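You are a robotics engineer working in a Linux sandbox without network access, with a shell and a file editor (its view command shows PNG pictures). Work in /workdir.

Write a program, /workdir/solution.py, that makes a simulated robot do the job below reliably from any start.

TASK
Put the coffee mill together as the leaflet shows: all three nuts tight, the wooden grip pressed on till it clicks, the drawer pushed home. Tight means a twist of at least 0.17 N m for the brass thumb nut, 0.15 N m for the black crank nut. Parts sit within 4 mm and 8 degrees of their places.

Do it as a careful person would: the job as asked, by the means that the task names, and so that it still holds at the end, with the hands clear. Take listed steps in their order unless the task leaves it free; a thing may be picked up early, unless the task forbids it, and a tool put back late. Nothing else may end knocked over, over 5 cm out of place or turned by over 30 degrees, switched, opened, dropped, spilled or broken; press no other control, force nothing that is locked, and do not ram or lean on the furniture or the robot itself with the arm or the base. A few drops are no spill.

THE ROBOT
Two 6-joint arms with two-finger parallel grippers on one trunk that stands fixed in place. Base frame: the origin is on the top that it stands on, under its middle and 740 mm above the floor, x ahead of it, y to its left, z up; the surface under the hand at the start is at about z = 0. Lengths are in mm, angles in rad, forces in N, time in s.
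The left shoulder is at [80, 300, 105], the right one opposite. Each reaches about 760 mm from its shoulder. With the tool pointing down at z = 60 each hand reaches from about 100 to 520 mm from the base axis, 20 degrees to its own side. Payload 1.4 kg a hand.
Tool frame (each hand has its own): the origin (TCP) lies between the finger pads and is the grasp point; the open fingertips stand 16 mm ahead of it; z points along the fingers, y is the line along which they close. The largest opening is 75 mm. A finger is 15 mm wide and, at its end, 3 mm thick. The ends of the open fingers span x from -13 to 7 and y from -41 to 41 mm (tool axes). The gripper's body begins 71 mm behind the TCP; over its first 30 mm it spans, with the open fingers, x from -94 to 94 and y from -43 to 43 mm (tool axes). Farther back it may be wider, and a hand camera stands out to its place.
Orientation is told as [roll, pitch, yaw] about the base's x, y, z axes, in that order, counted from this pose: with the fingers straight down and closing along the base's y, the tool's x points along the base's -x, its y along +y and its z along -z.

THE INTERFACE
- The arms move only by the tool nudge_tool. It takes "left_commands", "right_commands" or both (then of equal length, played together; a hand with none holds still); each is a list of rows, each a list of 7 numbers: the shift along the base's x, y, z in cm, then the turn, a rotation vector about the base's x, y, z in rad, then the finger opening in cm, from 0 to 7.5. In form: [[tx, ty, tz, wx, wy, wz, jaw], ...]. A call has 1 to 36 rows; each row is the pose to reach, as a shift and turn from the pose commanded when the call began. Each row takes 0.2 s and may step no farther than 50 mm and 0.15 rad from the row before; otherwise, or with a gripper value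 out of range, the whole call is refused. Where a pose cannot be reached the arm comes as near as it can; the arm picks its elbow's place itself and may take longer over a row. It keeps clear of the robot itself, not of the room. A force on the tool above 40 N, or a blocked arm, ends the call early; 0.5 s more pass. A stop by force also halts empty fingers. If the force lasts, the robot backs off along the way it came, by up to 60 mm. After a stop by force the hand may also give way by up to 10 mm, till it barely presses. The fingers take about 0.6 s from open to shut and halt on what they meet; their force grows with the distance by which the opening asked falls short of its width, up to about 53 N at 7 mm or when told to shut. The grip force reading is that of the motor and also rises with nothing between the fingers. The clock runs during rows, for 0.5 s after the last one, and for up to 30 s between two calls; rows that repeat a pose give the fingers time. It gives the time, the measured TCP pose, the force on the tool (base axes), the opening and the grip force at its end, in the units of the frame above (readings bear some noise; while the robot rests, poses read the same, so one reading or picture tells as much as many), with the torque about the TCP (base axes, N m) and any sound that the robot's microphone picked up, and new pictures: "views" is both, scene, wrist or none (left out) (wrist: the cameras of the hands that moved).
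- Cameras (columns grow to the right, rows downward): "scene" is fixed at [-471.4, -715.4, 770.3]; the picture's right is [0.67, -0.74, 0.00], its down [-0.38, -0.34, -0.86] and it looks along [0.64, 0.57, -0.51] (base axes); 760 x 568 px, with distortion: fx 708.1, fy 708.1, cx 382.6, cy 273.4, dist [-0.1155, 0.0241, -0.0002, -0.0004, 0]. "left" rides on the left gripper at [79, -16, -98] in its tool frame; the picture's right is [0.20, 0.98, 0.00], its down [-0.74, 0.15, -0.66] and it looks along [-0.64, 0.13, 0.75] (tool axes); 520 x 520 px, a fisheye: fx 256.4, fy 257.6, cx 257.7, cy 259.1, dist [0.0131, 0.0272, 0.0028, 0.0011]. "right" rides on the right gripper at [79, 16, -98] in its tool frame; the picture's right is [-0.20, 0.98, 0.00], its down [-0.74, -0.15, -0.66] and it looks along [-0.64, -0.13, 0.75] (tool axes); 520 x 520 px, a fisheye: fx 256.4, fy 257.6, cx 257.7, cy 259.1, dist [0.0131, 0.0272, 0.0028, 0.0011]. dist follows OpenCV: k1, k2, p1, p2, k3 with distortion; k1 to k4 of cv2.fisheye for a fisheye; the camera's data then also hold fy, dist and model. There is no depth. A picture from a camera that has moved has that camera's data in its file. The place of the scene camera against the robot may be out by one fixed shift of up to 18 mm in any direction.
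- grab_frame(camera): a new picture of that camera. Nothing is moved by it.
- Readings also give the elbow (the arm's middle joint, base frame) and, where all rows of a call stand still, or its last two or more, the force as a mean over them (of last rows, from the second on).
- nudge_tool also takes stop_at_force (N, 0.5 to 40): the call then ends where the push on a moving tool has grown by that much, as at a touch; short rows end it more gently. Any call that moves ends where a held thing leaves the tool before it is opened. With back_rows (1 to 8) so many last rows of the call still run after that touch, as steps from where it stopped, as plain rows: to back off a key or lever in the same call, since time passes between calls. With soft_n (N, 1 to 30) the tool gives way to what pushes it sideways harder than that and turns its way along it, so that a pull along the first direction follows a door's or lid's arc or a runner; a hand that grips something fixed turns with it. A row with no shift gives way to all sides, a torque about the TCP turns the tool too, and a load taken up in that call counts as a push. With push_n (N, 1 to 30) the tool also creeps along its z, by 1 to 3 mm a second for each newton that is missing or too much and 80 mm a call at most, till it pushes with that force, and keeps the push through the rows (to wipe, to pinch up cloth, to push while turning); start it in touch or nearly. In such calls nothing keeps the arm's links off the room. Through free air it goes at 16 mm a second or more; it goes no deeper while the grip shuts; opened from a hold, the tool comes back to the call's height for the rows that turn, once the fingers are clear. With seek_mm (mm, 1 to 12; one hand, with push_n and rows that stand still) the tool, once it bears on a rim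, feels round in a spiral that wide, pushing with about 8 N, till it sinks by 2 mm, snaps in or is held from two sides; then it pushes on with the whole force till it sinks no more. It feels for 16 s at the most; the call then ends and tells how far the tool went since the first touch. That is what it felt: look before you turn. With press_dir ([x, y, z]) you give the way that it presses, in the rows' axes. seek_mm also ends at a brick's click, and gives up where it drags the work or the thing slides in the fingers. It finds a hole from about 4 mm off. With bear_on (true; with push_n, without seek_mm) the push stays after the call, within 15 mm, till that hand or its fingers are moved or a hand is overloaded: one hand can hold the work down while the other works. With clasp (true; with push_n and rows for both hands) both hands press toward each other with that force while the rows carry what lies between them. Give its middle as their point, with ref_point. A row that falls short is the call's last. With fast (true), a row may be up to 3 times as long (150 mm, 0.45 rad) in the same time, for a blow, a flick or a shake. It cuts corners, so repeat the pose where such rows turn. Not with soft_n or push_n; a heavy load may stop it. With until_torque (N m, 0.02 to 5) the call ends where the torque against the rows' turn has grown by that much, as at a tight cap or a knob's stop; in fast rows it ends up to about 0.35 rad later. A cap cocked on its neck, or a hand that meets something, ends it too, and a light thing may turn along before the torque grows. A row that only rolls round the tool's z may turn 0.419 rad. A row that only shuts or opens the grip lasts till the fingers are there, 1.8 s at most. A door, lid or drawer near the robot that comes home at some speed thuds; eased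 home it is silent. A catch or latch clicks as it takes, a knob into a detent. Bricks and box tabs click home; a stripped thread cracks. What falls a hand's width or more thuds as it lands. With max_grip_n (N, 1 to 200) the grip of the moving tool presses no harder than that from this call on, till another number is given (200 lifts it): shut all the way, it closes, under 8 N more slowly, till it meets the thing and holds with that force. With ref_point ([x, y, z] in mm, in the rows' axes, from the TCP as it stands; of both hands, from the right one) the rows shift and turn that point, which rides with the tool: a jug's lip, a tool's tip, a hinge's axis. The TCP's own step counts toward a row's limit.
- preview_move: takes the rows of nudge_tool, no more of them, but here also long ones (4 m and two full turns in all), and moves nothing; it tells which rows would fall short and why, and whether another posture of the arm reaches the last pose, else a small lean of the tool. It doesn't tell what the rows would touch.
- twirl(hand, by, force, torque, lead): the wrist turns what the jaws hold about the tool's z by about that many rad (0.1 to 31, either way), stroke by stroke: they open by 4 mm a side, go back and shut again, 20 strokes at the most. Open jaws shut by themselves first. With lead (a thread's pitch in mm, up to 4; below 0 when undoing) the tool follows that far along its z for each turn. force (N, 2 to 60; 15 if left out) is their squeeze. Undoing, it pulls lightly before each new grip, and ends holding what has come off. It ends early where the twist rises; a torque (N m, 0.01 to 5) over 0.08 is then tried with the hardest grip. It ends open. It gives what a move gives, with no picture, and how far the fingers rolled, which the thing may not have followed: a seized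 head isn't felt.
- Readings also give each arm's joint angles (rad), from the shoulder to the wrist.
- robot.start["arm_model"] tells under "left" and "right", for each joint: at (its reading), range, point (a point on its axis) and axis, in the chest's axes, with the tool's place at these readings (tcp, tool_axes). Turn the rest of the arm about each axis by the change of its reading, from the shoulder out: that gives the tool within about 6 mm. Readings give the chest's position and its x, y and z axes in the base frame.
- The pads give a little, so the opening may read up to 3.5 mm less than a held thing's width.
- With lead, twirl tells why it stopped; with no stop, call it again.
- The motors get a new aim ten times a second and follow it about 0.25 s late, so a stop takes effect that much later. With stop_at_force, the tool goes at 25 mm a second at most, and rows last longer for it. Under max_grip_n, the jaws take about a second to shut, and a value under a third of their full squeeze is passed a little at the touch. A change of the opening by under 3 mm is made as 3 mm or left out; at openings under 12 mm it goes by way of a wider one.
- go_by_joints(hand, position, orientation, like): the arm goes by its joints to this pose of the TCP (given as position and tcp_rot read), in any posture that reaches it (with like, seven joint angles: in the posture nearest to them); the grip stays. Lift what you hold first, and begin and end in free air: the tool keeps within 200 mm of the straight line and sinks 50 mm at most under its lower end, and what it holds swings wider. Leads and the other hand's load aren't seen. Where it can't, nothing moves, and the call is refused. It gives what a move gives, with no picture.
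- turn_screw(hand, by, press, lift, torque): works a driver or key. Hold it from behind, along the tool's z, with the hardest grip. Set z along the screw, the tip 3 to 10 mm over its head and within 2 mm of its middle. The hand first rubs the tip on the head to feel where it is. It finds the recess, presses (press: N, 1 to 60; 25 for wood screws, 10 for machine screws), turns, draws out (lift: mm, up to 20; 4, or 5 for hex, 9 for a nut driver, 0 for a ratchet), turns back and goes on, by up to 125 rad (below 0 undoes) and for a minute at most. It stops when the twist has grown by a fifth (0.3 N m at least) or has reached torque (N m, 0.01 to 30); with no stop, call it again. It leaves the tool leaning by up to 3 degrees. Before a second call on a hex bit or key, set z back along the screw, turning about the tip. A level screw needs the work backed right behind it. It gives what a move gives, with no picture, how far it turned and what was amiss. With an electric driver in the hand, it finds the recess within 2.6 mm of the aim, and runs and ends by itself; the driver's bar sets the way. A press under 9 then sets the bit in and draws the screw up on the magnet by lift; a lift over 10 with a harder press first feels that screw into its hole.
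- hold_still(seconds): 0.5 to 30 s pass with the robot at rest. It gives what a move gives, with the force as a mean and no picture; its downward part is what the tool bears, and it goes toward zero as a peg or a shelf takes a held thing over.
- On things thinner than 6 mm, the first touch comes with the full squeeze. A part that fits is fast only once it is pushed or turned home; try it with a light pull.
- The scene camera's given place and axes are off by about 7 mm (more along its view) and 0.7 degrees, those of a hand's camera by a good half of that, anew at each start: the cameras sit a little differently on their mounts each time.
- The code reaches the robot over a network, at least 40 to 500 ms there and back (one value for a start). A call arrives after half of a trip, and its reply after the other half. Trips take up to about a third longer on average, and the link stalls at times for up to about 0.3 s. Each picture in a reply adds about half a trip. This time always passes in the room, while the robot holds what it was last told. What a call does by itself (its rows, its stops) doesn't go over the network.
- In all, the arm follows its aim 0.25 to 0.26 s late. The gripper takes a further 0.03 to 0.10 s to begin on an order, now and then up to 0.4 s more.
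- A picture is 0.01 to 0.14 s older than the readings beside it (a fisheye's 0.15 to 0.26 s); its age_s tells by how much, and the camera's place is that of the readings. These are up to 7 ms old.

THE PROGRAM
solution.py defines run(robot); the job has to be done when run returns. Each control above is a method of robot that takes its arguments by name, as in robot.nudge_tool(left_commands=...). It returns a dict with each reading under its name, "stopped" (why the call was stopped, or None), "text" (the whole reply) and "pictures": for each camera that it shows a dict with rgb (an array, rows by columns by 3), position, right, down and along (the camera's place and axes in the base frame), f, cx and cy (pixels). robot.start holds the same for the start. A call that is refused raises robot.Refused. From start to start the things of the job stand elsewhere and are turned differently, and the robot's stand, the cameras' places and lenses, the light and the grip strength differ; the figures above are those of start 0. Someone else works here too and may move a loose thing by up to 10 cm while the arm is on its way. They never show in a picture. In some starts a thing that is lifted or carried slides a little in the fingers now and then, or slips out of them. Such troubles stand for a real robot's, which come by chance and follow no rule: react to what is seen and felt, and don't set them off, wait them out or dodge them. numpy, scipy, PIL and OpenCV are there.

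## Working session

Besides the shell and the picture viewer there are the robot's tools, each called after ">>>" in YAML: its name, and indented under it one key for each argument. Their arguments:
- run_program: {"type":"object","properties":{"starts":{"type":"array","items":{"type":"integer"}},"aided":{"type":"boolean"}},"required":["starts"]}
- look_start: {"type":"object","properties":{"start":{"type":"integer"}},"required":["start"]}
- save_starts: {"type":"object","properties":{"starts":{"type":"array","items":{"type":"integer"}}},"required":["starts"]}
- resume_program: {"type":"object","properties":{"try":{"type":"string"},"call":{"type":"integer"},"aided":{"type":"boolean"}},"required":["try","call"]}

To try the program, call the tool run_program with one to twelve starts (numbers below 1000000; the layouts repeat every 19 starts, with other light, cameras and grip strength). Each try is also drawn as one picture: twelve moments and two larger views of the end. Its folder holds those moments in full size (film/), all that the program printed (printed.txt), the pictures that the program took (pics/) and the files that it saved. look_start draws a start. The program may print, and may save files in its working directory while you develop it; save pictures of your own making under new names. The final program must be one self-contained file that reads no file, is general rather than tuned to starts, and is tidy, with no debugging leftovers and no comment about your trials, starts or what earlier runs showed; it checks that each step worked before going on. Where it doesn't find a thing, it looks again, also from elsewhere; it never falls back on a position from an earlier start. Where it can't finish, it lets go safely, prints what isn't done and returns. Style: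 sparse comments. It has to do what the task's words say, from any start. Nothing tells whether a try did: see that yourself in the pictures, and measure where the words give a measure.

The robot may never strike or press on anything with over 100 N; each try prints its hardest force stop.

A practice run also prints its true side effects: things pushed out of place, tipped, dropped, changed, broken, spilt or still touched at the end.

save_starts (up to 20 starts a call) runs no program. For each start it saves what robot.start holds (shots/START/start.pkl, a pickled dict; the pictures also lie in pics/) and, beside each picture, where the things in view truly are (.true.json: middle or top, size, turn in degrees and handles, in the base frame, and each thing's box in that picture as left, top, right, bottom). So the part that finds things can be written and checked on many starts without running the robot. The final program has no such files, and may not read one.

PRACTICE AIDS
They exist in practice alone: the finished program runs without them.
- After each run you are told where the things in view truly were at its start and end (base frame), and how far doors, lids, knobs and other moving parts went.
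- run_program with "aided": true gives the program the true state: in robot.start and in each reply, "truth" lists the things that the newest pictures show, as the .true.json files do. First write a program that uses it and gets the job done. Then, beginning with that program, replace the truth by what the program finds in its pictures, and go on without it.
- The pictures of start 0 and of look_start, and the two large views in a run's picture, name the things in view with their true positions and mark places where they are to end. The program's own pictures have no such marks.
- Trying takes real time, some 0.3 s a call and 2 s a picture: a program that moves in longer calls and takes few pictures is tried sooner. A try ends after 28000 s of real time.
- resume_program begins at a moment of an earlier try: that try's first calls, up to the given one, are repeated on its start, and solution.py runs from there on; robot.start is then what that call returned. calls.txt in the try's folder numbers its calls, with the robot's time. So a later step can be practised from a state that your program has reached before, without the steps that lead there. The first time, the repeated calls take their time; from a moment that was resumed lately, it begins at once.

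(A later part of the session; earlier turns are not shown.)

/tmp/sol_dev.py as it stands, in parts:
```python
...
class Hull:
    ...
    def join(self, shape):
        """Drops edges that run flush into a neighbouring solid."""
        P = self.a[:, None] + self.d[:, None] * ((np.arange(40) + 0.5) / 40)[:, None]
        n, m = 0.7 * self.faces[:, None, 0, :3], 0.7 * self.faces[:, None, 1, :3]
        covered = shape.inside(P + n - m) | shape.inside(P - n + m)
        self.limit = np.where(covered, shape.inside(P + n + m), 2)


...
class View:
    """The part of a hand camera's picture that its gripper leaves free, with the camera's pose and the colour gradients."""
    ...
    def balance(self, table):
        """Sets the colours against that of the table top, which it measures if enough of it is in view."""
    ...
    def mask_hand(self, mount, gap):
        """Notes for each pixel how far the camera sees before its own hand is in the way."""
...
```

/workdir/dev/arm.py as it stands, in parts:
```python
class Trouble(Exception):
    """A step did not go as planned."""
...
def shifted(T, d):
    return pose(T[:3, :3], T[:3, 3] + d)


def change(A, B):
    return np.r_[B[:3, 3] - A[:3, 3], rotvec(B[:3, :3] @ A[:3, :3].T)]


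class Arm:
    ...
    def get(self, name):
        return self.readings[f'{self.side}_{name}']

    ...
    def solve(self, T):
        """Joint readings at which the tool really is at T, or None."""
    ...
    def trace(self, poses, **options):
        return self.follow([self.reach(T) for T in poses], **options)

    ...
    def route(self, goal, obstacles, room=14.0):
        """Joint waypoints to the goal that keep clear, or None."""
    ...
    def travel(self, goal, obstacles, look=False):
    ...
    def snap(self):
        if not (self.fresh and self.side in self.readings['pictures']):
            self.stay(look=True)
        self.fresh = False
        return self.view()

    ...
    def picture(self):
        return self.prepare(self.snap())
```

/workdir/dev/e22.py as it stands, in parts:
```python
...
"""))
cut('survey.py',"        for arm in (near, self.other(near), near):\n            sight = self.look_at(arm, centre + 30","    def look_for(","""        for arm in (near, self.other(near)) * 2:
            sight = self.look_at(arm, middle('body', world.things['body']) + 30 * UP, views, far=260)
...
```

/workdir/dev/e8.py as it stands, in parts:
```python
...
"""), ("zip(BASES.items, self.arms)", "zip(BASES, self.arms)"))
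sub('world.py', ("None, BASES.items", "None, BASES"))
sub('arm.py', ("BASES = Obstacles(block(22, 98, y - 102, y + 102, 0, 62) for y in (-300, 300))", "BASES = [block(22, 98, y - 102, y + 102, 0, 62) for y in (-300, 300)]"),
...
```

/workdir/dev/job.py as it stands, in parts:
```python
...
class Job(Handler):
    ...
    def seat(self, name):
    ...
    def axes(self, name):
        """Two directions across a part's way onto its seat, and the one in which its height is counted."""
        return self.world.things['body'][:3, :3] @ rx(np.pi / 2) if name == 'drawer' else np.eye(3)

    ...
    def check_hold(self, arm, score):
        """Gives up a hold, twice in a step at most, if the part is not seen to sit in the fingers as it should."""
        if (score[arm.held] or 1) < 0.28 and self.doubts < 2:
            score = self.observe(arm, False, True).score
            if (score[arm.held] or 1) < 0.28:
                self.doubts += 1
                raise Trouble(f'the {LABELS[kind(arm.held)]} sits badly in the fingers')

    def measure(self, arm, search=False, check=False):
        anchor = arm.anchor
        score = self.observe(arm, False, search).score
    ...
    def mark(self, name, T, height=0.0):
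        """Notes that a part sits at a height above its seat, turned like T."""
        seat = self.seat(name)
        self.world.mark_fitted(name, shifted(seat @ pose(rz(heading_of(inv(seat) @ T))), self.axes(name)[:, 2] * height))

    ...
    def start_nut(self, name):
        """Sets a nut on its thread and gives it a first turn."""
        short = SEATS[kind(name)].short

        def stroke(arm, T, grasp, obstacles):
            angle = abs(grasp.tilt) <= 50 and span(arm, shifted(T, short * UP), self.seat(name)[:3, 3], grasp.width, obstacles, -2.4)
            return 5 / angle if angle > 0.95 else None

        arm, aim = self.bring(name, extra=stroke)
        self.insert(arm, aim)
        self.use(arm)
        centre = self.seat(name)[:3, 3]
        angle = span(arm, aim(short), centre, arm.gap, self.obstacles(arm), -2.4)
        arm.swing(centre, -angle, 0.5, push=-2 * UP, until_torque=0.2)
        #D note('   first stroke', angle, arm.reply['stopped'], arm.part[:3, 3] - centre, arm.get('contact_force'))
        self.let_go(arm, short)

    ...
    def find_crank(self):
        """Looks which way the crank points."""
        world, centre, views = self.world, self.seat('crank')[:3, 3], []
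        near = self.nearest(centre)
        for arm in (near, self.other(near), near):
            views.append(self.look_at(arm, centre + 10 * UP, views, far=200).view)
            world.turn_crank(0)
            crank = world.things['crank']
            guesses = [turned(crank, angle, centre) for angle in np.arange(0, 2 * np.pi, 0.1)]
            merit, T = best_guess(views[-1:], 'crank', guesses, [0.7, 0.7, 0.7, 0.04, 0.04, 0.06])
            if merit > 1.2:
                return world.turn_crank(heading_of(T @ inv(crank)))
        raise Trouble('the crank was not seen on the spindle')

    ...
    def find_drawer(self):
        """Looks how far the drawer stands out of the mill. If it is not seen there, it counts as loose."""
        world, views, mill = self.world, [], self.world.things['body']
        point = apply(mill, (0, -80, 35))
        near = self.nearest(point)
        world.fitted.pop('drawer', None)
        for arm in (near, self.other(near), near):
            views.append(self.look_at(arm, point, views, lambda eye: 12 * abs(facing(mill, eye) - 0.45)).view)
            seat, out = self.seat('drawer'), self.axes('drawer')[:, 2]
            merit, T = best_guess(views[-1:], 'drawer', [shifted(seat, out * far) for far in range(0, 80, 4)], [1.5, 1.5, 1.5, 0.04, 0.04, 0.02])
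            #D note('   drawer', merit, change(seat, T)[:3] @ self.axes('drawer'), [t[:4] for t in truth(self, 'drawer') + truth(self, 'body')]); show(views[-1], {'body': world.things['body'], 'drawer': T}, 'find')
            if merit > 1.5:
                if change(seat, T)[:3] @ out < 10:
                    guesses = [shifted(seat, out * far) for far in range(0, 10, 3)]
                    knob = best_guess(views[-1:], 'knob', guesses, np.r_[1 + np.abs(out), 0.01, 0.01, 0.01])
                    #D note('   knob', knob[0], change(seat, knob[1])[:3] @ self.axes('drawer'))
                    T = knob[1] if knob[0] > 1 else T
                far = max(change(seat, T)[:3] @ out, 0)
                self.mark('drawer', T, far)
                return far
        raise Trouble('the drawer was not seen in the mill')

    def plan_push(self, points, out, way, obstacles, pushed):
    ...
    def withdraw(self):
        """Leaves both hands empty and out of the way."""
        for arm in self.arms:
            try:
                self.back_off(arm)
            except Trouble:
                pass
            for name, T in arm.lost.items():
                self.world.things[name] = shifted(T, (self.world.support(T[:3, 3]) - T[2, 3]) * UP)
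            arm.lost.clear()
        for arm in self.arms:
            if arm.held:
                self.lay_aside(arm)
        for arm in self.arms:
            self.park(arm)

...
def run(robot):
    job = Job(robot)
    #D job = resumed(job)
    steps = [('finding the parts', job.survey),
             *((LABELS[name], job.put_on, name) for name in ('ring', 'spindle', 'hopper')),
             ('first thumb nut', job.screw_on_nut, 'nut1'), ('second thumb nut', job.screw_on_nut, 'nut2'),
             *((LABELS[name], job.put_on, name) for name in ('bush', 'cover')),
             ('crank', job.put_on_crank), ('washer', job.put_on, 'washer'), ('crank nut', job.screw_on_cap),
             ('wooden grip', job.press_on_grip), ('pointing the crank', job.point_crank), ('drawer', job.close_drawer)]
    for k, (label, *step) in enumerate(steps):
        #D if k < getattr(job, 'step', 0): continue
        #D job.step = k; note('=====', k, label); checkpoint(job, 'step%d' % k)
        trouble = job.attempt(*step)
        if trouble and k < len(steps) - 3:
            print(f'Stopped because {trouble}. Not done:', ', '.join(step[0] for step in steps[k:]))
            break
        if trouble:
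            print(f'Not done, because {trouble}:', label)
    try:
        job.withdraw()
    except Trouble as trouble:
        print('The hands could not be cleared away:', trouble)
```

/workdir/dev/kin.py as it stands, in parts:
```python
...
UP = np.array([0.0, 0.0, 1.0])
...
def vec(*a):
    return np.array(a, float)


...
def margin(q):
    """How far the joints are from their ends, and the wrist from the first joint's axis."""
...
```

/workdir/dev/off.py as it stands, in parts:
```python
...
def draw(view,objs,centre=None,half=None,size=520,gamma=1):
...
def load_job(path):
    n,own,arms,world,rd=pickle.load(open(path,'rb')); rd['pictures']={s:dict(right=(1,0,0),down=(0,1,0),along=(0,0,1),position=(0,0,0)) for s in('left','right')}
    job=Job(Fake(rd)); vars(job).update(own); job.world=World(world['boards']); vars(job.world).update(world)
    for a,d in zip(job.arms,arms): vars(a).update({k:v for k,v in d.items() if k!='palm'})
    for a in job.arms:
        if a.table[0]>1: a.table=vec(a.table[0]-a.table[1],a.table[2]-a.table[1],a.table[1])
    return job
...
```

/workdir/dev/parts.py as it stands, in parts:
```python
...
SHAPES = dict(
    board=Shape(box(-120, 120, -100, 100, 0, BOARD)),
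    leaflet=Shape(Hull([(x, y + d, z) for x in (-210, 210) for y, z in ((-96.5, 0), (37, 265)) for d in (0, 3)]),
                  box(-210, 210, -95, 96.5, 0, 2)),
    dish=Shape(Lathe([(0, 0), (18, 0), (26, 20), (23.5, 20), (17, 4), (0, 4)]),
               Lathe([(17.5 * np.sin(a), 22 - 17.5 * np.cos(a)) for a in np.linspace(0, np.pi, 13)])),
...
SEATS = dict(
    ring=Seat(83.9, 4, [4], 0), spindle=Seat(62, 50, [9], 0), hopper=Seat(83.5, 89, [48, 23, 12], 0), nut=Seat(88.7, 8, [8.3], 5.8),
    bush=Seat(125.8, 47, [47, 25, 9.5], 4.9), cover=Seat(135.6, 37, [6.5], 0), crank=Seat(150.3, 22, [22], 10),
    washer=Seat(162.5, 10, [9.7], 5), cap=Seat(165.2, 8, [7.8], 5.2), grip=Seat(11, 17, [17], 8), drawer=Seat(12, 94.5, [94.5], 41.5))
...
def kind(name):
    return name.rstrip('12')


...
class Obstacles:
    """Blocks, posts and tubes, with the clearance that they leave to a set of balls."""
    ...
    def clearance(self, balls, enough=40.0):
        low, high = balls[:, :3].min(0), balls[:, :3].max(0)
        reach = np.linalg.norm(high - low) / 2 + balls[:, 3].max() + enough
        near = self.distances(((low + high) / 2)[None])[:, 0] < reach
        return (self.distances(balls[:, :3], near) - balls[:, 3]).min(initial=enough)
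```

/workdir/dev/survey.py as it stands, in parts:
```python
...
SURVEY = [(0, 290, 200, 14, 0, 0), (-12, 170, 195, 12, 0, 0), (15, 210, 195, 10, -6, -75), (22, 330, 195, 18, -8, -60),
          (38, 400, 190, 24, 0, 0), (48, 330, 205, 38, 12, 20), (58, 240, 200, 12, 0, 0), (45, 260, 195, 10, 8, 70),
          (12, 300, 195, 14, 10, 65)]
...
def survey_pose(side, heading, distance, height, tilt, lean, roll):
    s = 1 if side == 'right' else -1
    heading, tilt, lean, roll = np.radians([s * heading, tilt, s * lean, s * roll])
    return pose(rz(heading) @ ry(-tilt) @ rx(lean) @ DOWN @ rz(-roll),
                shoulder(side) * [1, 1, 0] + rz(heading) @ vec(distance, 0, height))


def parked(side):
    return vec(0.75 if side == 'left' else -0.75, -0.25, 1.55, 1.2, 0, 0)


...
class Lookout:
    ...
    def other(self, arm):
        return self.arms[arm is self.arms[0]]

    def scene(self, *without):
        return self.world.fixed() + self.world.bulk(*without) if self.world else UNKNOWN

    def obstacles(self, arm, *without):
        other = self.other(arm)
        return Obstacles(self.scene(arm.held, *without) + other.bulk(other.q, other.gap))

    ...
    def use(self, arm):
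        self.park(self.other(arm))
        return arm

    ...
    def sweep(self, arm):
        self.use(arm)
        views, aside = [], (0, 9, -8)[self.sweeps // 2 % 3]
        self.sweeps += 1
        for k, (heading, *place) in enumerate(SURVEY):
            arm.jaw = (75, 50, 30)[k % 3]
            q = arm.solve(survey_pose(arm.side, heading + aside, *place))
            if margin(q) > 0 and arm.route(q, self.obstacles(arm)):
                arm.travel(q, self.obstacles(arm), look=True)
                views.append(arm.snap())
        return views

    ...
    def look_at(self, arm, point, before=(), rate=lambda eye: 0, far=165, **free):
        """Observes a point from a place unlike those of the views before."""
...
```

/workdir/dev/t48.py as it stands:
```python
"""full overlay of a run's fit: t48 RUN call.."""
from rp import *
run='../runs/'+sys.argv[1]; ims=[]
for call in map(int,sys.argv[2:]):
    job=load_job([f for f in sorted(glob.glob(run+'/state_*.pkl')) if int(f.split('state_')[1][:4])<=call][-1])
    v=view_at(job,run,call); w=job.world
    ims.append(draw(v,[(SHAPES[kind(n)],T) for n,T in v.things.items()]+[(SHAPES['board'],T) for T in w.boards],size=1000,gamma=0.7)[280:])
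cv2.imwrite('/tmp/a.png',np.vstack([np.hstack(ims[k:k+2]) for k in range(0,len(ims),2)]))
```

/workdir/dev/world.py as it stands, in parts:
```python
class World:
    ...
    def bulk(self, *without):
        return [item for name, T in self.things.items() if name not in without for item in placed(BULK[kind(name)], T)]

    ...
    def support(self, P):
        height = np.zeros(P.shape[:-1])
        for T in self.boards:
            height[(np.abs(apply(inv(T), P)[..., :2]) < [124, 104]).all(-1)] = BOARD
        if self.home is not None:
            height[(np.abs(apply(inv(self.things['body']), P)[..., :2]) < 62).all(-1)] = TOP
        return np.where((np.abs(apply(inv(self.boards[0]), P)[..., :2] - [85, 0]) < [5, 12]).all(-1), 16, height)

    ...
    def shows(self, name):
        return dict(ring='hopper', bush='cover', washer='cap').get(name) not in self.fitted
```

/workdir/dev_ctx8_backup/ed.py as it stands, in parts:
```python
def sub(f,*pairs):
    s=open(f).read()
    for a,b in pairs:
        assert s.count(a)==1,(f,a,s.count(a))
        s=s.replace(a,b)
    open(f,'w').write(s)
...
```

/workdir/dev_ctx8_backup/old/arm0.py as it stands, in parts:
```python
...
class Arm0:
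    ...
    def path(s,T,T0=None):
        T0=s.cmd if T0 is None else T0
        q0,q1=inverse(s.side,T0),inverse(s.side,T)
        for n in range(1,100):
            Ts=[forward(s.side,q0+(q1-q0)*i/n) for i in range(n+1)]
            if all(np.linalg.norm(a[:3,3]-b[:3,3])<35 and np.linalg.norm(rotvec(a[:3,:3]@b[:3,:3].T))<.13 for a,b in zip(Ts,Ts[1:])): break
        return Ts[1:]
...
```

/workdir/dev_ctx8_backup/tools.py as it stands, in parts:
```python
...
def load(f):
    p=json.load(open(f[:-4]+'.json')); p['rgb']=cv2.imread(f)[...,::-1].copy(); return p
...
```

View /workdir/runs/050_start161/film.png

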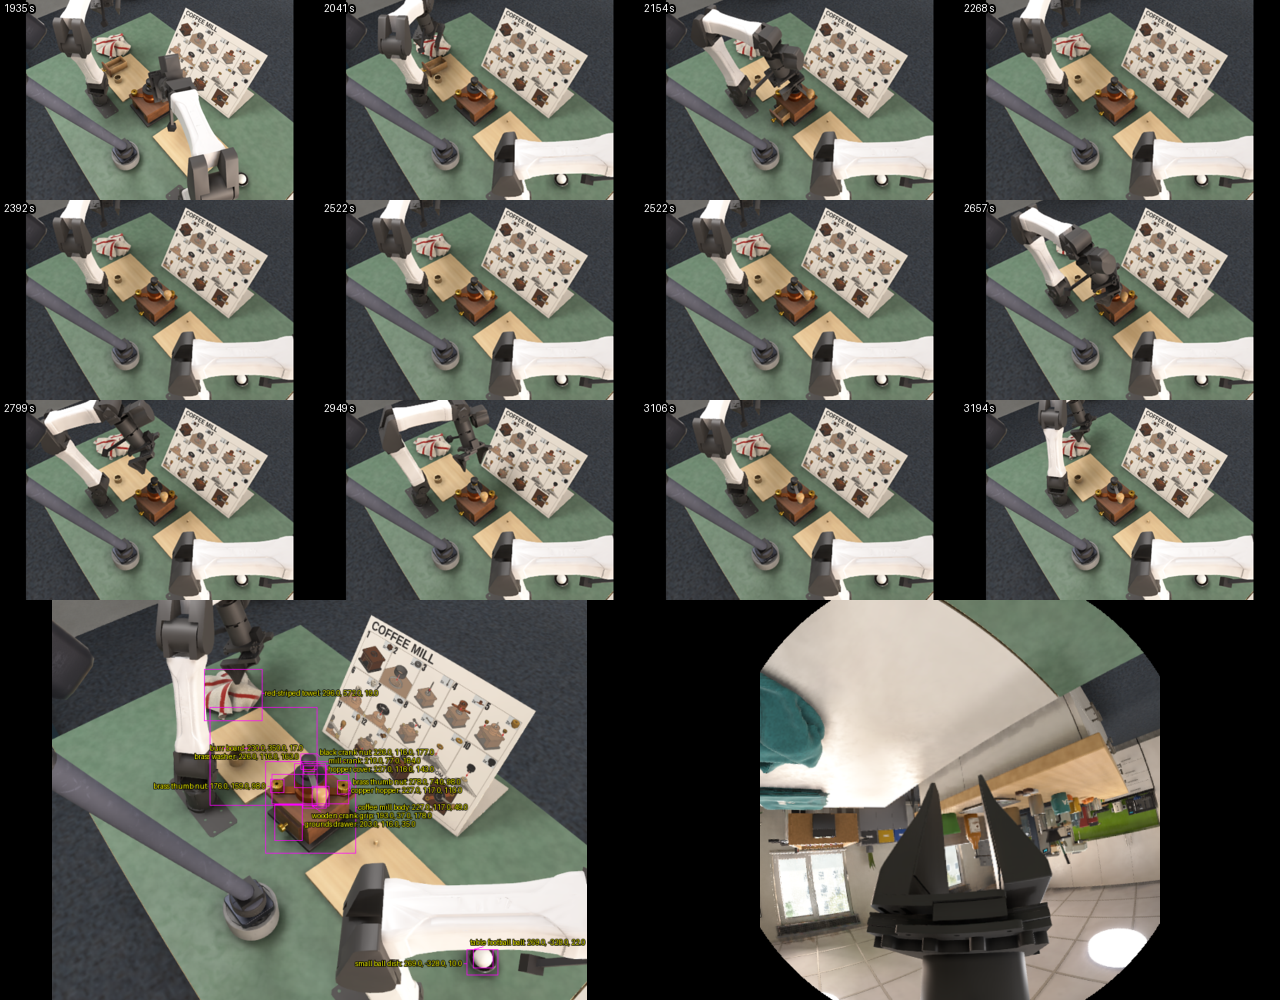

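```bash
cd /workdir/dev; OBS=1 ./lg 050_start161 220 676 690; grep -n "^67[6-9] \|^68[0-5] \|^78[0-3] \|^88[0-2] \|^91[3-5] " ../runs/050_start161/trace.txt | cut -c1-330; cat t45.py; ls ../runs/050_start161/*.pkl | head -30
```

```text
[678] restart 0.32 [0.32 0.32 0.13 0.05 0.05 0.05 0.31]
[678] obs [-0.93 1.02 -5.37][ 0.5 -0.6 0.3] mill [ 2.09 -2.29 -0.03] (crank [0. 0. 0.][0. 0. 0.]) hop:57 nut:45 dra:32 bod:31
[678] at mill 0.32
[680] pushed 3.50 [ 4.41 -0. 0.67][ 0.2 -0.7 -0.6] [-3.30 -4.70 0.30] None
[682] TROUBLE there is no free way for the right arm
[682] ---- checkpoint trouble
[687] obs [ 0.04 3.2 -0.92][-0.3 -0.2 -0. ] mill [-0.81 1.08 0.02] (crank [0.24 0.08 0.02][-0.4 0.5 3.7]) hop:49 nut:44 cov:52 cra:33 cap:50 gri:67 bod:53 boa:81 boa:91
[688] obs [-0.99 -0.01 0.23][-0.1 -0.1 -1.1] mill [ 0.5 -2.38 0.01] (crank [-0.14 -0.61 -0.63][ 0.2 0.1 -0.7]) hop:49 nut:30 cov:44 cra:51 cap:38 bod:50 boa:66 boa:65
[688] locate drawer NOT SEEN []
[689] obs [-0.57 0.12 -1.56][ 0.1 -0.2 -0.1] mill [-0.23 0.93 -0. ] (crank [ 0.4 0.25 -0.09][-0.4 -0.1 0.9]) spi:9 hop:41 nut:43 cov:45 cra:43 cap:43 gri:62 bod:56 boa:77 boa:49
[689] locate drawer NOT SEEN 0.14
[690] obs [-1.06 -0.02 0.19][-0. 0.3 -0.1] mill [-0.99 -0.14 0. ] (crank [-0.52 -0.24 -0.34][0.3 0.1 0.3]) hop:57 nut:28 nut:44 cov:29 cra:50 cap:43 gri:52 bod:48 boa:49
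[690] locate drawer NOT SEEN []
58:676 nudge_tool left (21, [10.26, 36.77, 11.15, 0.11, -0.37, 0.87, 7.5]) {'views': 'none'} [265.3, 492.7, 264.7] [1.0, 2.0, 2.5] [0.01, 0.05, 0.02] 75.0 None {}
59:677 nudge_tool right (36, [-17.34, 61.72, -11.54, -1.25, 0.19, 2.85, 0.0]) {'views': 'none'} [96.3, 120.6, 155.5] [-0.2, 0.1, 1.7] [-0.06, -0.01, -0.01] 0.0 None {}
60:678 nudge_tool right (5, [-0.15, 1.16, -6.35, 0.05, 0.09, -0.09, 0.0]) {'views': 'wrist'} [94.0, 133.3, 91.5] [-0.5, 0.0, 0.9] [-0.05, -0.04, 0.0] 0.0 None {}
61:679 nudge_tool right (5, [0.06, -0.1, -3.46, -0.02, -0.01, -0.0, 0.0]) {'views': 'none', 'stop_at_force': 22} [94.2, 132.1, 56.5] [-0.8, -1.0, 1.7] [-0.05, -0.01, 0.02] 0.0 None {}
62:680 nudge_tool right (18, [6.53, 0.69, 0.45, -0.0, -0.05, 0.0, 0.0]) {'views': 'none', 'stop_at_force': 16.5} [152.1, 137.8, 57.0] [-3.3, -4.7, 0.3] [0.02, 0.01, -0.05] 0.0 None {}
63:681 nudge_tool right (3, [-1.88, -0.7, -0.3, -0.01, 0.03, -0.01, 0.0]) {'views': 'none', 'stop_at_force': 22} [139.8, 134.2, 54.0] [0.5, 0.0, -1.9] [0.01, 0.03, 0.03] 0.0 None {}
64:682 nudge_tool right (4, [0.2, -0.03, 3.51, -0.0, -0.0, 0.01, 0.0]) {'views': 'none', 'stop_at_force': 22} [140.8, 134.7, 87.6] [0.1, 0.2, -1.8] [0.02, 0.06, 0.01] 0.0 None {}
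65:683 nudge_tool right (2, [0.0, 0.0, 0.0, 0.0, 0.0, 0.0, 1.4]) {'views': 'none'} [141.3, 134.4, 89.7] [-0.2, -2.2, -0.9] [0.07, 0.06, 0.01] 13.9 None {}
66:684 nudge_tool right (6, [-0.97, -1.09, 3.23, 0.0, 0.0, -0.01, 1.4]) {'views': 'none', 'stop_at_force': 20} [131.8, 124.6, 120.1] [-0.2, 0.5, -1.8] [0.02, 0.01, 0.07] 13.9 None {}
67:685 nudge_tool right (36, [15.08, -56.75, 23.52, 1.28, -0.11, -2.56, 1.4]) {'views': 'none'} [284.7, -447.8, 359.6] [0.2, -0.5, -2.4] [-0.06, 0.04, 0.02] 13.9 None {}
162:780 nudge_tool left (8, [-9.35, -0.0, 1.64, -0.18, -0.22, -0.58, 3.0]) {'views': 'wrist'} [285.2, 50.3, 208.4] [2.0, -2.5, 1.9] [0.08, 0.01, 0.07] 29.8 None {}
163:781 nudge_tool left (11, [-9.41, 4.55, -1.12, 0.42, 0.26, 0.26, 7.5]) {'views': 'wrist'} [190.8, 96.6, 203.8] [-2.4, -0.6, 15.7] [0.34, -0.51, 0.04] 74.7 None {}
164:782 nudge_tool left (11, [5.67, 1.39, -0.76, 0.05, -0.12, -1.01, 5.0]) {'views': 'wrist'} [200.4, 122.8, 205.3] [-3.5, 0.9, 15.7] [-0.07, -0.36, -0.06] 49.6 stopped in row 10 (left hand): the force on the tool passed its limit at 44 N (the readings are from after the stop); the commanded pose is now the measured one {'stops 
165:783 nudge_tool left (24, [6.72, 37.26, 6.28, -0.28, -0.5, 2.56, 5.0]) {'views': 'none'} [270.1, 491.9, 260.8] [1.2, 0.3, 1.8] [-0.05, 0.03, -0.03] 49.9 None {'stops so far': '1, the hardest at 44 N'}
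262:880 nudge_tool left (11, [-9.32, 4.64, -1.16, 0.42, 0.26, 0.26, 7.5]) {'views': 'wrist'} [193.5, 98.3, 204.4] [-2.5, -0.4, 16.1] [0.36, -0.48, -0.03] 74.7 None {'stops so far': '1, the hardest at 44 N'}
263:881 nudge_tool left (11, [5.59, 1.43, -0.84, 0.05, -0.12, -1.01, 5.0]) {'views': 'wrist'} [204.1, 122.4, 205.1] [-4.2, 1.4, 17.3] [0.04, -0.33, -0.02] 49.6 stopped in row 9 (left hand): the force on the tool passed its limit at 45 N (the readings are from after the stop); the commanded pose is now the measured one {'stops so
264:882 nudge_tool left (24, [6.35, 37.3, 6.3, -0.28, -0.5, 2.53, 5.0]) {'views': 'none'} [269.9, 491.8, 262.4] [2.0, 0.2, 3.0] [-0.04, 0.05, -0.08] 49.9 None {'stops so far': '2, the hardest at 45 N'}
295:913 nudge_tool left (22, [-9.04, 45.07, -4.03, -0.05, 0.56, 1.22, 7.5]) {'views': 'wrist'} [327.4, 569.9, 105.9] [1.4, 1.6, 1.0] [-0.01, 0.03, 0.05] 75.0 None {'stops so far': '2, the hardest at 45 N'}
296:914 nudge_tool left (17, [-2.74, -6.5, -2.56, 0.0, -0.02, 1.67, 7.5]) {'views': 'wrist'} [302.7, 505.8, 78.6] [3.3, 2.6, 0.6] [-0.03, -0.05, -0.03] 75.0 None {'stops so far': '2, the hardest at 45 N'}
297:915 nudge_tool left (32, [3.04, 3.91, 0.14, 0.02, -0.01, 2.96, 7.5]) {'views': 'wrist'} [330.5, 546.3, 81.7] [-3.6, -3.7, -0.3] [0.06, 0.01, 0.04] 75.0 None {'stops so far': '2, the hardest at 45 N'}
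"""what the model says at a stop: t45 RUN call"""
from off import *
run='../runs/'+sys.argv[1]; call=int(sys.argv[2])
job=load_job(sorted(f for f in glob.glob(run+'/state_*trouble.pkl') if int(f.split('state_')[1][:4])>=call)[0]); w=job.world
M=[m for m in pickle.load(open(run+'/moves.pkl','rb')) if m[0]==call][-1]; arm=job.arms[M[1]=='left']
for tag,q in (('stop',M[4]),('goal',M[2][-1])):
    T=arm.real(q); B=hand_balls(arm.gap,arm.palm); P=carry(T,B); print(tag,T[:3,3],'z',T[:3,2],'x',T[:3,0])
    groups=dict(table=w.fixed()[:1],b0=w.fixed()[1:2],b1=w.fixed()[2:3],rest=w.fixed()[3:],**{n:placed(BULK[kind(n)],U) for n,U in w.things.items()})
    for n,it in groups.items():
        d=(Obstacles(it).distances(P[:,:3])-P[:,3]).min(0); k=d.argmin()
        if d[k]<16: print('   ',n,'%.1f'%d[k],B[k].round(),P[k,:3].round())
print([T[:3,3] for T in w.boards])
../runs/050_start161/moves.pkl
../runs/050_start161/o0619_obs.pkl
../runs/050_start161/o0630_obs.pkl
../runs/050_start161/o0632_obs.pkl
../runs/050_start161/o0642_obs.pkl
../runs/050_start161/o0643_locate.pkl
../runs/050_start161/o0643_obs.pkl
../runs/050_start161/o0644_obs.pkl
../runs/050_start161/o0648_obs.pkl
../runs/050_start161/o0651_obs.pkl
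../runs/050_start161/o0657_locate.pkl
../runs/050_start161/o0657_obs.pkl
../runs/050_start161/o0658_obs.pkl
../runs/050_start161/o0661_obs.pkl
../runs/050_start161/o0663_obs.pkl
../runs/050_start161/o0664_obs.pkl
../runs/050_start161/o0665_obs.pkl
../runs/050_start161/o0666_obs.pkl
../runs/050_start161/o0667_obs.pkl
../runs/050_start161/o0668_obs.pkl
../runs/050_start161/o0669_obs.pkl
../runs/050_start161/o0670_obs.pkl
../runs/050_start161/o0671_obs.pkl
../runs/050_start161/o0675_find.pkl
../runs/050_start161/o0675_obs.pkl
../runs/050_start161/o0678_obs.pkl
../runs/050_start161/o0687_obs.pkl
../runs/050_start161/o0688_obs.pkl
../runs/050_start161/o0689_locate.pkl
../runs/050_start161/o0689_obs.pkl
```

```bash
cd /workdir/dev; ./py t48.py 050_start161 619 678
```

```text
Traceback (most recent call last):
  File "/workdir/dev/t48.py", line 6, in <module>
    v=view_at(job,run,call); w=job.world
  File "/workdir/dev/rp.py", line 35, in view_at
    c,side,r=[s for s in shots(run,call)][-1]; arm=job.arms[side=='left']; job.readings.update(r())
                         ~~~~~^^^^^^^^^^
  File "/workdir/dev/rp.py", line 11, in shots
    assert side in f,(c,side,f)
           ^^^^^^^^^
AssertionError: (0, 'left', '../runs/050_start161/pics/680_right.json')
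```

View /tmp/a.png

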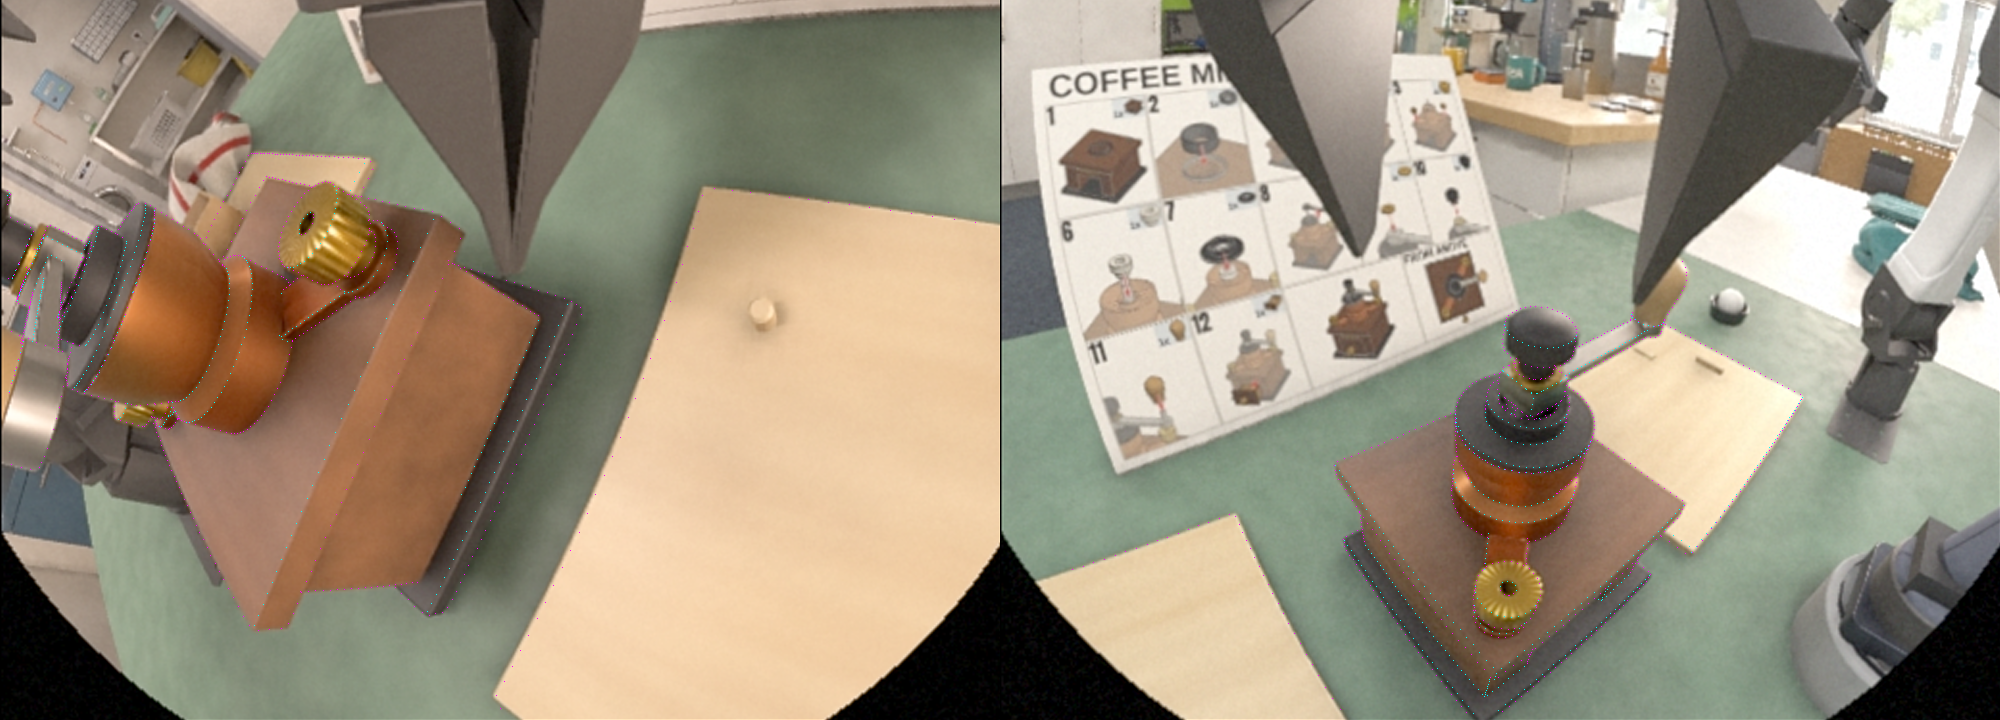

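```bash
cd /workdir/dev; ls ../runs/050_start161/pics | head -8; ls ../runs/050_start161/o0619* ../runs/050_start161/o0678*; cat > t51.py <<'EOF'
"""overlay for any run incl. resumed: t51 RUN call.."""
from rp import *
run='../runs/'+sys.argv[1]; ims=[]
files=sorted((f for f in glob.glob(run+'/pics/*.json') if 'true' not in f and 'scene' not in f),key=lambda f:int(os.path.basename(f).split('_')[0]))
calls=[int(l.split()[0]) for l in open(run+'/trace.txt') if "'views': 'wrist'" in l]
F=dict(zip(calls[::-1],files[::-1]))
def any_view(call):
    side,q,gap,C,mount,things,held=pickle.load(open(f'{run}/o{call:04d}_obs.pkl','rb')); f=F[call]
    d=json.load(open(f)); d['rgb']=cv2.imread(f[:-5]+'.png')[...,::-1]
    v=View(d,C); v.mask_hand(mount,gap); v.balance(vec(-0.2,-0.165,4.83)); return v,things
if __name__=='__main__':
    for call in map(int,sys.argv[2:]):
        v,things=any_view(call)
        ims.append(draw(v,[(SHAPES[kind(n)],T) for n,T in things.items()],size=1000,gamma=0.7)[180:])
    cv2.imwrite('/tmp/a.png',np.vstack([np.hstack(ims[k:k+2]) for k in range(0,len(ims),2)]))
EOF
./py t51.py 050_start161 619 678
```

```text
680_right.json
680_right.png
681_right.json
681_right.png
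692_left.json
692_left.png
694_right.json
694_right.png
../runs/050_start161/o0619_obs.pkl
../runs/050_start161/o0619_obs_crank.png
../runs/050_start161/o0678_obs.pkl
../runs/050_start161/o0678_obs_crank.png
```

View /tmp/a.png

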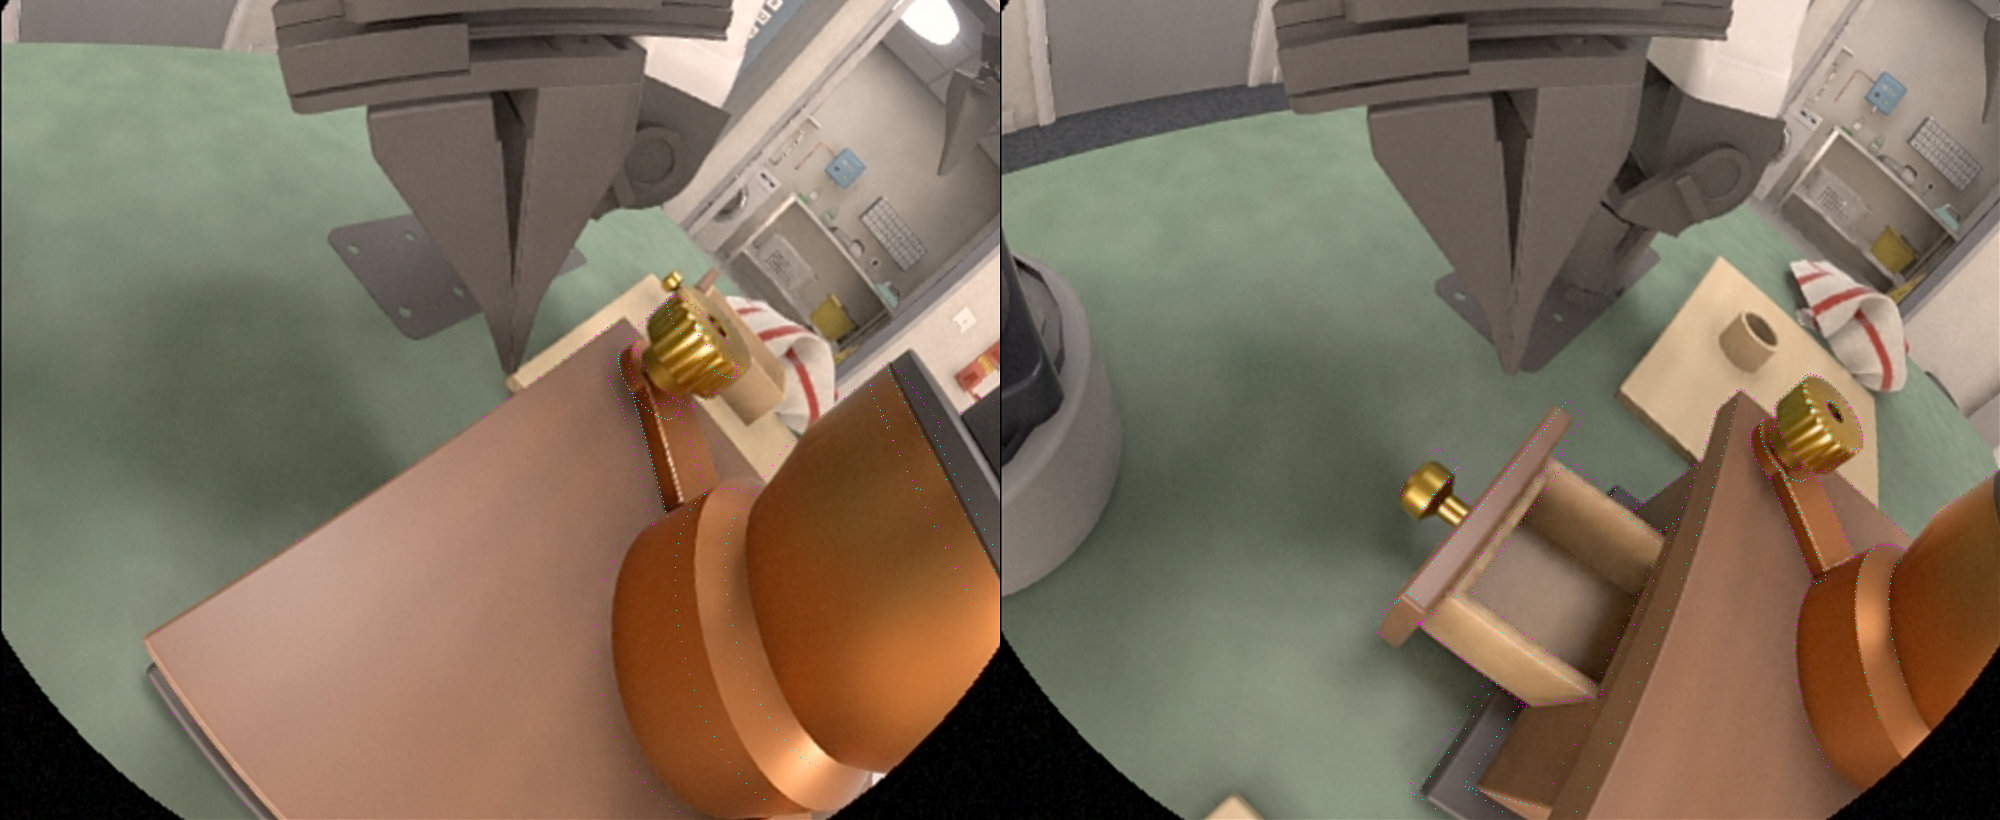

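```bash
cd /workdir/dev; for f in ../runs/04[0-8]_start*/log.txt ../runs/03*/log.txt; do grep -B3 -H "TROUBLE.*slipped out" $f | cut -c9-140; done 2>/dev/null | tail -70; ./st 048
```

```text
040_start39/log.txt-[36] gripped ring 42.90 43.40 [-0.61  0.64 -1.43][0.3 0.1 0.2]
040_start39/log.txt-[36] obs [ 0.88  0.08 -0.83][-0.2 -0.  -0.2] mill [-1.39 -1.98  0.01] (ring [0.27 0.41 0.25][-0.2  0.1 -0. ]) bo
040_start39/log.txt-[36] in hand [-1.19 -0.19 -1.59][ 0.5 -0.8  0.2] 0.21
040_start39/log.txt:[37] TROUBLE the ring burr slipped out of the fingers

040_start39/log.txt-[517] gripped cap 26.10 28 [-0.31 -0.76 -0.04][-0.2  0.1 -0.4]
040_start39/log.txt-[517] obs [-1.24 -0.71 -2.44][ 0.3 -0.1 -0.6] mill [0. 0. 0.] (crank [0. 0. 0.][0. 0. 0.]) (cap [0.07 0.36 0.29]
040_start39/log.txt-[517] in hand [ 1.83  0.07 -2.04][-0.3  0.6 -0.1] 0.19
040_start39/log.txt:[519] TROUBLE the crank nut slipped out of the fingers
042_start81/log.txt-[390] gripped crank 10.90 20.18 [-0.15  0.13 -1.02][ 0.1 -0.  -0.4]
042_start81/log.txt-[390] obs [-1.78 -1.69 -0.57][-0.3 -0.1  0.1] mill [0. 0. 0.] (crank [-0.82  2.48  0.5 ][ 9.9 -3.7  0.6]) cra:51
042_start81/log.txt-[390] in hand [-4.5  -0.01  2.91][ -1.4 -10.6  -1. ] -0.55
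042_start81/log.txt:[391] TROUBLE the crank slipped out of the fingers
042_start82/log.txt-[299] gripped cover 33.80 35.40 [3.11 0.57 0.16][ 0.3 -0.8 -0. ]
042_start82/log.txt-[299] obs [-0.83  0.1   0.41][-0.  -0.3  0.2] mill [1.18 0.25 0.  ] (cover [ 2.04  0.45 -0.2 ][-0.2  0.3 -0. ]) 
042_start82/log.txt-[299] in hand [ 4.28 -0.18 -1.65][0.5 1.7 0.1] -0.17
042_start82/log.txt:[300] TROUBLE the cover slipped out of the fingers
042_start88/log.txt-[319] gripped cover 34.10 35.40 [-0.53 -0.07 -0.45][0.3 0.2 0.2]
042_start88/log.txt-[319] obs [ 0.71 -3.42 -1.72][ 0.  -0.1 -0.5] mill [-0.49 -1.17 -0.  ] (cover [ 0.49 -2.27 -0.04][-0.2 -0.2 -0. 
042_start88/log.txt-[319] in hand [1.31 0.02 0.02][-0.  -1.3  0.2] 0.48
042_start88/log.txt:[321] TROUBLE the cover slipped out of the fingers

042_start88/log.txt-[329] gripped cover 33.90 35.40 [-0.73 -0.13  0.15][-0.2 -0.1 -0.2]
042_start88/log.txt-[329] obs [ 0.98 -3.46 -1.94][ 0.1 -0.3 -0.3] mill [ 0.13 -0.6  -0.01] (cover [-0.14 -1.26 -0.02][ 0.1 -0.4  0.1
042_start88/log.txt-[329] in hand [ 2.73  0.21 -0.01][-0.5  0.6  0.1] 0.43
042_start88/log.txt:[330] TROUBLE the cover slipped out of the fingers
044_start145/log.txt-[690] gripped drawer 11.20 9.60 [2.26 0.9  1.49][-0.1 -0.5  0.9]
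044_start145/log.txt-[690] obs [ 1.39 -0.92 -1.34][-0.8  0.1  0.3] mill [0.31 0.6  0.  ] (crank [0. 0. 0.][0. 0. 0.]) (drawer [3.04 
044_start145/log.txt-[690] in hand [-0.05  0.14  2.31][-0.3 -0.5  0.2] -0.73
044_start145/log.txt:[691] TROUBLE the drawer slipped out of the fingers
044_start149/log.txt-[212] gripped nut2 23.50 24.30 [ 0.15  0.16 -1.58][-0.   0.   0.2]
044_start149/log.txt-[212] obs [-3.82  0.94 -3.12][ 0.6  0.2 -0.6] mill [0.85 0.63 0.01] (nut2 [-0.29 -1.72  0.04][ 0.   0.3 -1.4]) 
044_start149/log.txt-[212] in hand [ 1.57  0.58 -2.16][-0.5  0.8 -1.9] -0.34
044_start149/log.txt:[213] TROUBLE the thumb nut slipped out of the fingers
044_start150/log.txt-[204] gripped nut2 23.50 24.30 [1.73 0.26 0.99][ 0.1 -0.2  0.2]
044_start150/log.txt-[204] obs [ 1.7   0.39 -0.29][-0.1 -0.3 -0. ] mill [0.55 1.06 0.  ] (nut2 [ 1.02 -1.36 -0.72][-1.8  2.6  0. ]) 
044_start150/log.txt-[204] in hand [ 6.51 -0.5  -0.47][1.2 7.8 0. ] 0.31
044_start150/log.txt:[206] TROUBLE the thumb nut slipped out of the fingers
048_start155/log.txt-[569] gripped drawer 11.20 11.30 [ 0.23  0.92 -1.38][0.2 0.2 0.1]
048_start155/log.txt-[569] obs [ 1.57  0.74 -0.23][-0.3 -0.   0.2] mill [0. 0. 0.] (crank [0. 0. 0.][0. 0. 0.]) (drawer [0.87 1.31 0
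048_start155/log.txt-[569] in hand [ 0.02  0.27 -0.36][-0.4 -1.   0. ] 0.29
048_start155/log.txt:[571] TROUBLE the drawer slipped out of the fingers
048_start157/log.txt-[413] gripped crank 10.50 31.22 [ 0.97 -0.39 -0.72][-0.1 -0.2 -0.3]
048_start157/log.txt-[413] obs [1.85 1.42 0.4 ][-0.1  0.2  0.4] mill [0.05 1.05 0.  ] (crank [-1.77  2.09  1.07][ 1.   0.6 -5.4]) bo
048_start157/log.txt-[413] in hand [ 4.48  4.35 -0.  ][1.6 0.8 5.9] -1.30
048_start157/log.txt:[414] TROUBLE the crank slipped out of the fingers
039_start28/log.txt-[28] gripped ring 42.20 43.40 [-0.95 -0.66 -1.57][0.  0.2 0.7]
039_start28/log.txt-[28] obs [-2.65 -0.79 -1.97][ 0.4 -0.1  0.1] mill [-0.93 -3.11 -0.  ] (ring [-1.17 -3.07  0.19][ 1.7  0.2 -0. ])
039_start28/log.txt-[28] in hand [-1.89  0.18 -1.84][-0.3 -0.4 -1. ] -0.02
039_start28/log.txt:[29] TROUBLE the ring burr slipped out of the fingers
152 sv:22 ring:15 spindle:16 hopper:32h2 nut1:105T1 nut2:93 bush:56h4 cover:18 crank:30h3 washer:16 cap:168T1 wooden:34h1 pointing:16 drawer:27
153 sv:22 ring:16h2 spindle:15 hopper:27 nut1:112 nut2:98 bush:24 cover:21 crank:28h2 washer:17 cap:191h1 wooden:30 pointing:15 drawer:40
154 sv:23 ring:14 spindle:19 hopper:25 nut1:95 nut2:92 bush:22 cover:20 crank:22 washer:25h4 cap:125 wooden:30 pointing:10 drawer:42
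155 sv:23 ring:17 spindle:16 hopper:30 nut1:94 nut2:95h1 bush:29h1 cover:19 crank:31h3 washer:17 cap:140 wooden:43 pointing:9 drawer:78h3T2
156 sv:22 ring:14 spindle:19 hopper:27 nut1:102h3 nut2:98 bush:29 cover:17 crank:20 washer:16 cap:134 wooden:32 pointing:8 drawer:30
157 sv:22 ring:15 spindle:17 hopper:28 nut1:114 nut2:121 bush:69T1 cover:20h1 crank:57T1 washer:17 cap:161 wooden:36h2 pointing:7 drawer:27
158 sv:22 ring:15 spindle:18 hopper:26 nut1:93 nut2:90 bush:28 cover:19h1 crank:25h1 washer:19h1 cap:209 wooden:57h1 pointing:7 drawer:43h2
159 sv:22 ring:15 spindle:63T1 hopper:27 nut1:99 nut2:97 bush:40 cover:20 crank:57 washer:21h2 cap:148 wooden:33h1 pointing:8 drawer:41h1
160 sv:22 ring:16 spindle:17 hopper:29 nut1:90h1 nut2:118 bush:23 cover:17 crank:26 washer:17h1 cap:146 wooden:40h4 pointing:7 drawer:33
161 sv:23 ring:15 spindle:17 hopper:26 nut1:87 nut2:163 bush:28h2 cover:17 crank:20 washer:17h1 cap:148 wooden:49h2 pointing:8 drawer:139T7
```

```bash
cd /workdir/dev; cat > e24.py <<'EOF'
from ed import *
sub('job.py',
("""        world.fitted.pop('drawer', None)
        for arm in (near, self.other(near), near):
            views.append(self.look_at(arm, point, views, lambda eye: 12 * abs(""","""        for arm in (near, self.other(near), near):
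            views.append(self.look_at(arm, point, views, lambda eye: 12 * abs("""),
("""Looks how far the drawer stands out of the mill. If it is not seen there, it counts as loose.""","""Looks how far the drawer stands out of the mill. If it is not seen there time and again, it counts as loose."""),
("""        raise Trouble('the drawer was not seen in the mill')
""","""        self.doubts += 1
        if self.doubts > 2:
            del world.fitted['drawer']
        raise Trouble('the drawer was not seen in the mill')
"""),
("""                self.world.things[name] = shifted(T, (self.world.support(T[:3, 3]) - T[2, 3]) * UP)
""","""                *aside, height = change(self.seat(name), T)[:3] @ self.axes(name)
                if np.hypot(*aside) < 8 and height < SEATS[kind(name)].gates[0] - 3:
                    self.mark(name, T, height * (name == 'drawer'))
                else:
                    self.world.things[name] = shifted(T, (self.world.support(T[:3, 3]) - T[2, 3]) * UP)
"""),
("""('pointing the crank', job.point_crank), ('drawer', job.close_drawer)]""","""('turning the crank aside', job.point_crank), ('drawer', job.close_drawer),
             ('pointing the crank', job.point_crank)]"""),
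("if trouble and k < len(steps) - 3:","if trouble and k < len(steps) - 4:"))
sub('world.py',("""        return dict(ring='hopper', bush='cover', washer='cap').get(name) not in self.fitted""",
"""        \"\"\"Whether a fitted part helps to find the mill in a picture.\"\"\"
        return name != 'drawer' and dict(ring='hopper', bush='cover', washer='cap').get(name) not in self.fitted"""))
sub('survey.py',("""            q = arm.solve(survey_pose(arm.side, heading + aside, *place))
            if margin(q) > 0 and arm.route(q, self.obstacles(arm)):
                arm.travel(q, self.obstacles(arm), look=True)
                views.append(arm.snap())
""","""            for rise in (0, 30, 60):
                q = arm.solve(shifted(survey_pose(arm.side, heading + aside, *place), rise * UP))
                if margin(q) > 0 and arm.clearance(q, obstacles) > 14 and arm.route(q, obstacles):
                    arm.travel(q, obstacles, look=True)
                    views.append(arm.snap())
                    break
"""),
("""        self.use(arm)
        views, aside = [], (0, 9, -8)[self.sweeps // 2 % 3]
""","""        views, aside, obstacles = [], (0, 9, -8)[self.sweeps // 2 % 3], self.obstacles(self.use(arm))
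"""))
EOF
python e24.py; python build.py dev; cat > t52.py <<'EOF'
from rp import *
for run in ('048_start161','048_start152'):
  job=load_job(glob.glob(f'../runs/{run}/state_*step13.pkl')[0])
  for world in (job.world,None):
    job.world=world
    for arm in job.arms:
        if world is None: arm.theta=arm.theta*0; arm.drift=np.eye(4)
        o=job.other(arm); obs=Obstacles(job.scene()+o.bulk(parked(o.side),75)); out=[]
        for k,(h,*pl) in enumerate(SURVEY):
            arm.jaw=(75,50,30)[k%3]; row=[]
            for rise in (0,30,60):
                q=arm.solve(shifted(survey_pose(arm.side,h,*pl),rise*UP)); row.append('%d'%arm.clearance(q,obs) if margin(q)>0 else 'x')
            out.append('/'.join(row))
        print(run,world is None,arm.side,out)
EOF
./py t52.py
```

```text
2905 lines
048_start161 False right ['25/25/x', '25/x/x', '25/x/x', '25/25/x', '25/25/25', '25/25/25', '25/x/x', '25/x/x', '25/25/x']
048_start161 False left ['25/25/x', '25/x/x', '25/x/x', '25/25/x', '25/25/25', '25/25/25', '-5/x/x', '-8/x/x', '25/25/x']
048_start161 True right ['25/25/x', '25/x/x', '25/x/x', '25/25/x', '24/25/25', '25/25/25', '25/x/x', '25/x/x', '25/25/x']
048_start161 True left ['25/25/x', '25/x/x', '25/x/x', '25/25/x', '24/25/25', '25/25/25', '25/x/x', '25/x/x', '25/25/x']
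048_start152 False right ['25/25/x', '25/x/x', '25/x/x', '25/25/25', '25/25/25', '-1/23/25', '25/x/x', '22/x/x', '25/25/x']
048_start152 False left ['25/25/x', '25/x/x', '25/x/x', '25/25/25', '25/25/25', '3/25/25', '25/25/x', '25/25/x', '25/25/x']
048_start152 True right ['25/25/x', '25/x/x', '25/x/x', '25/25/x', '24/25/25', '25/25/25', '25/x/x', '25/x/x', '25/25/x']
048_start152 True left ['25/25/x', '25/x/x', '25/x/x', '25/25/x', '24/25/25', '25/25/25', '25/x/x', '25/x/x', '25/25/x']
```

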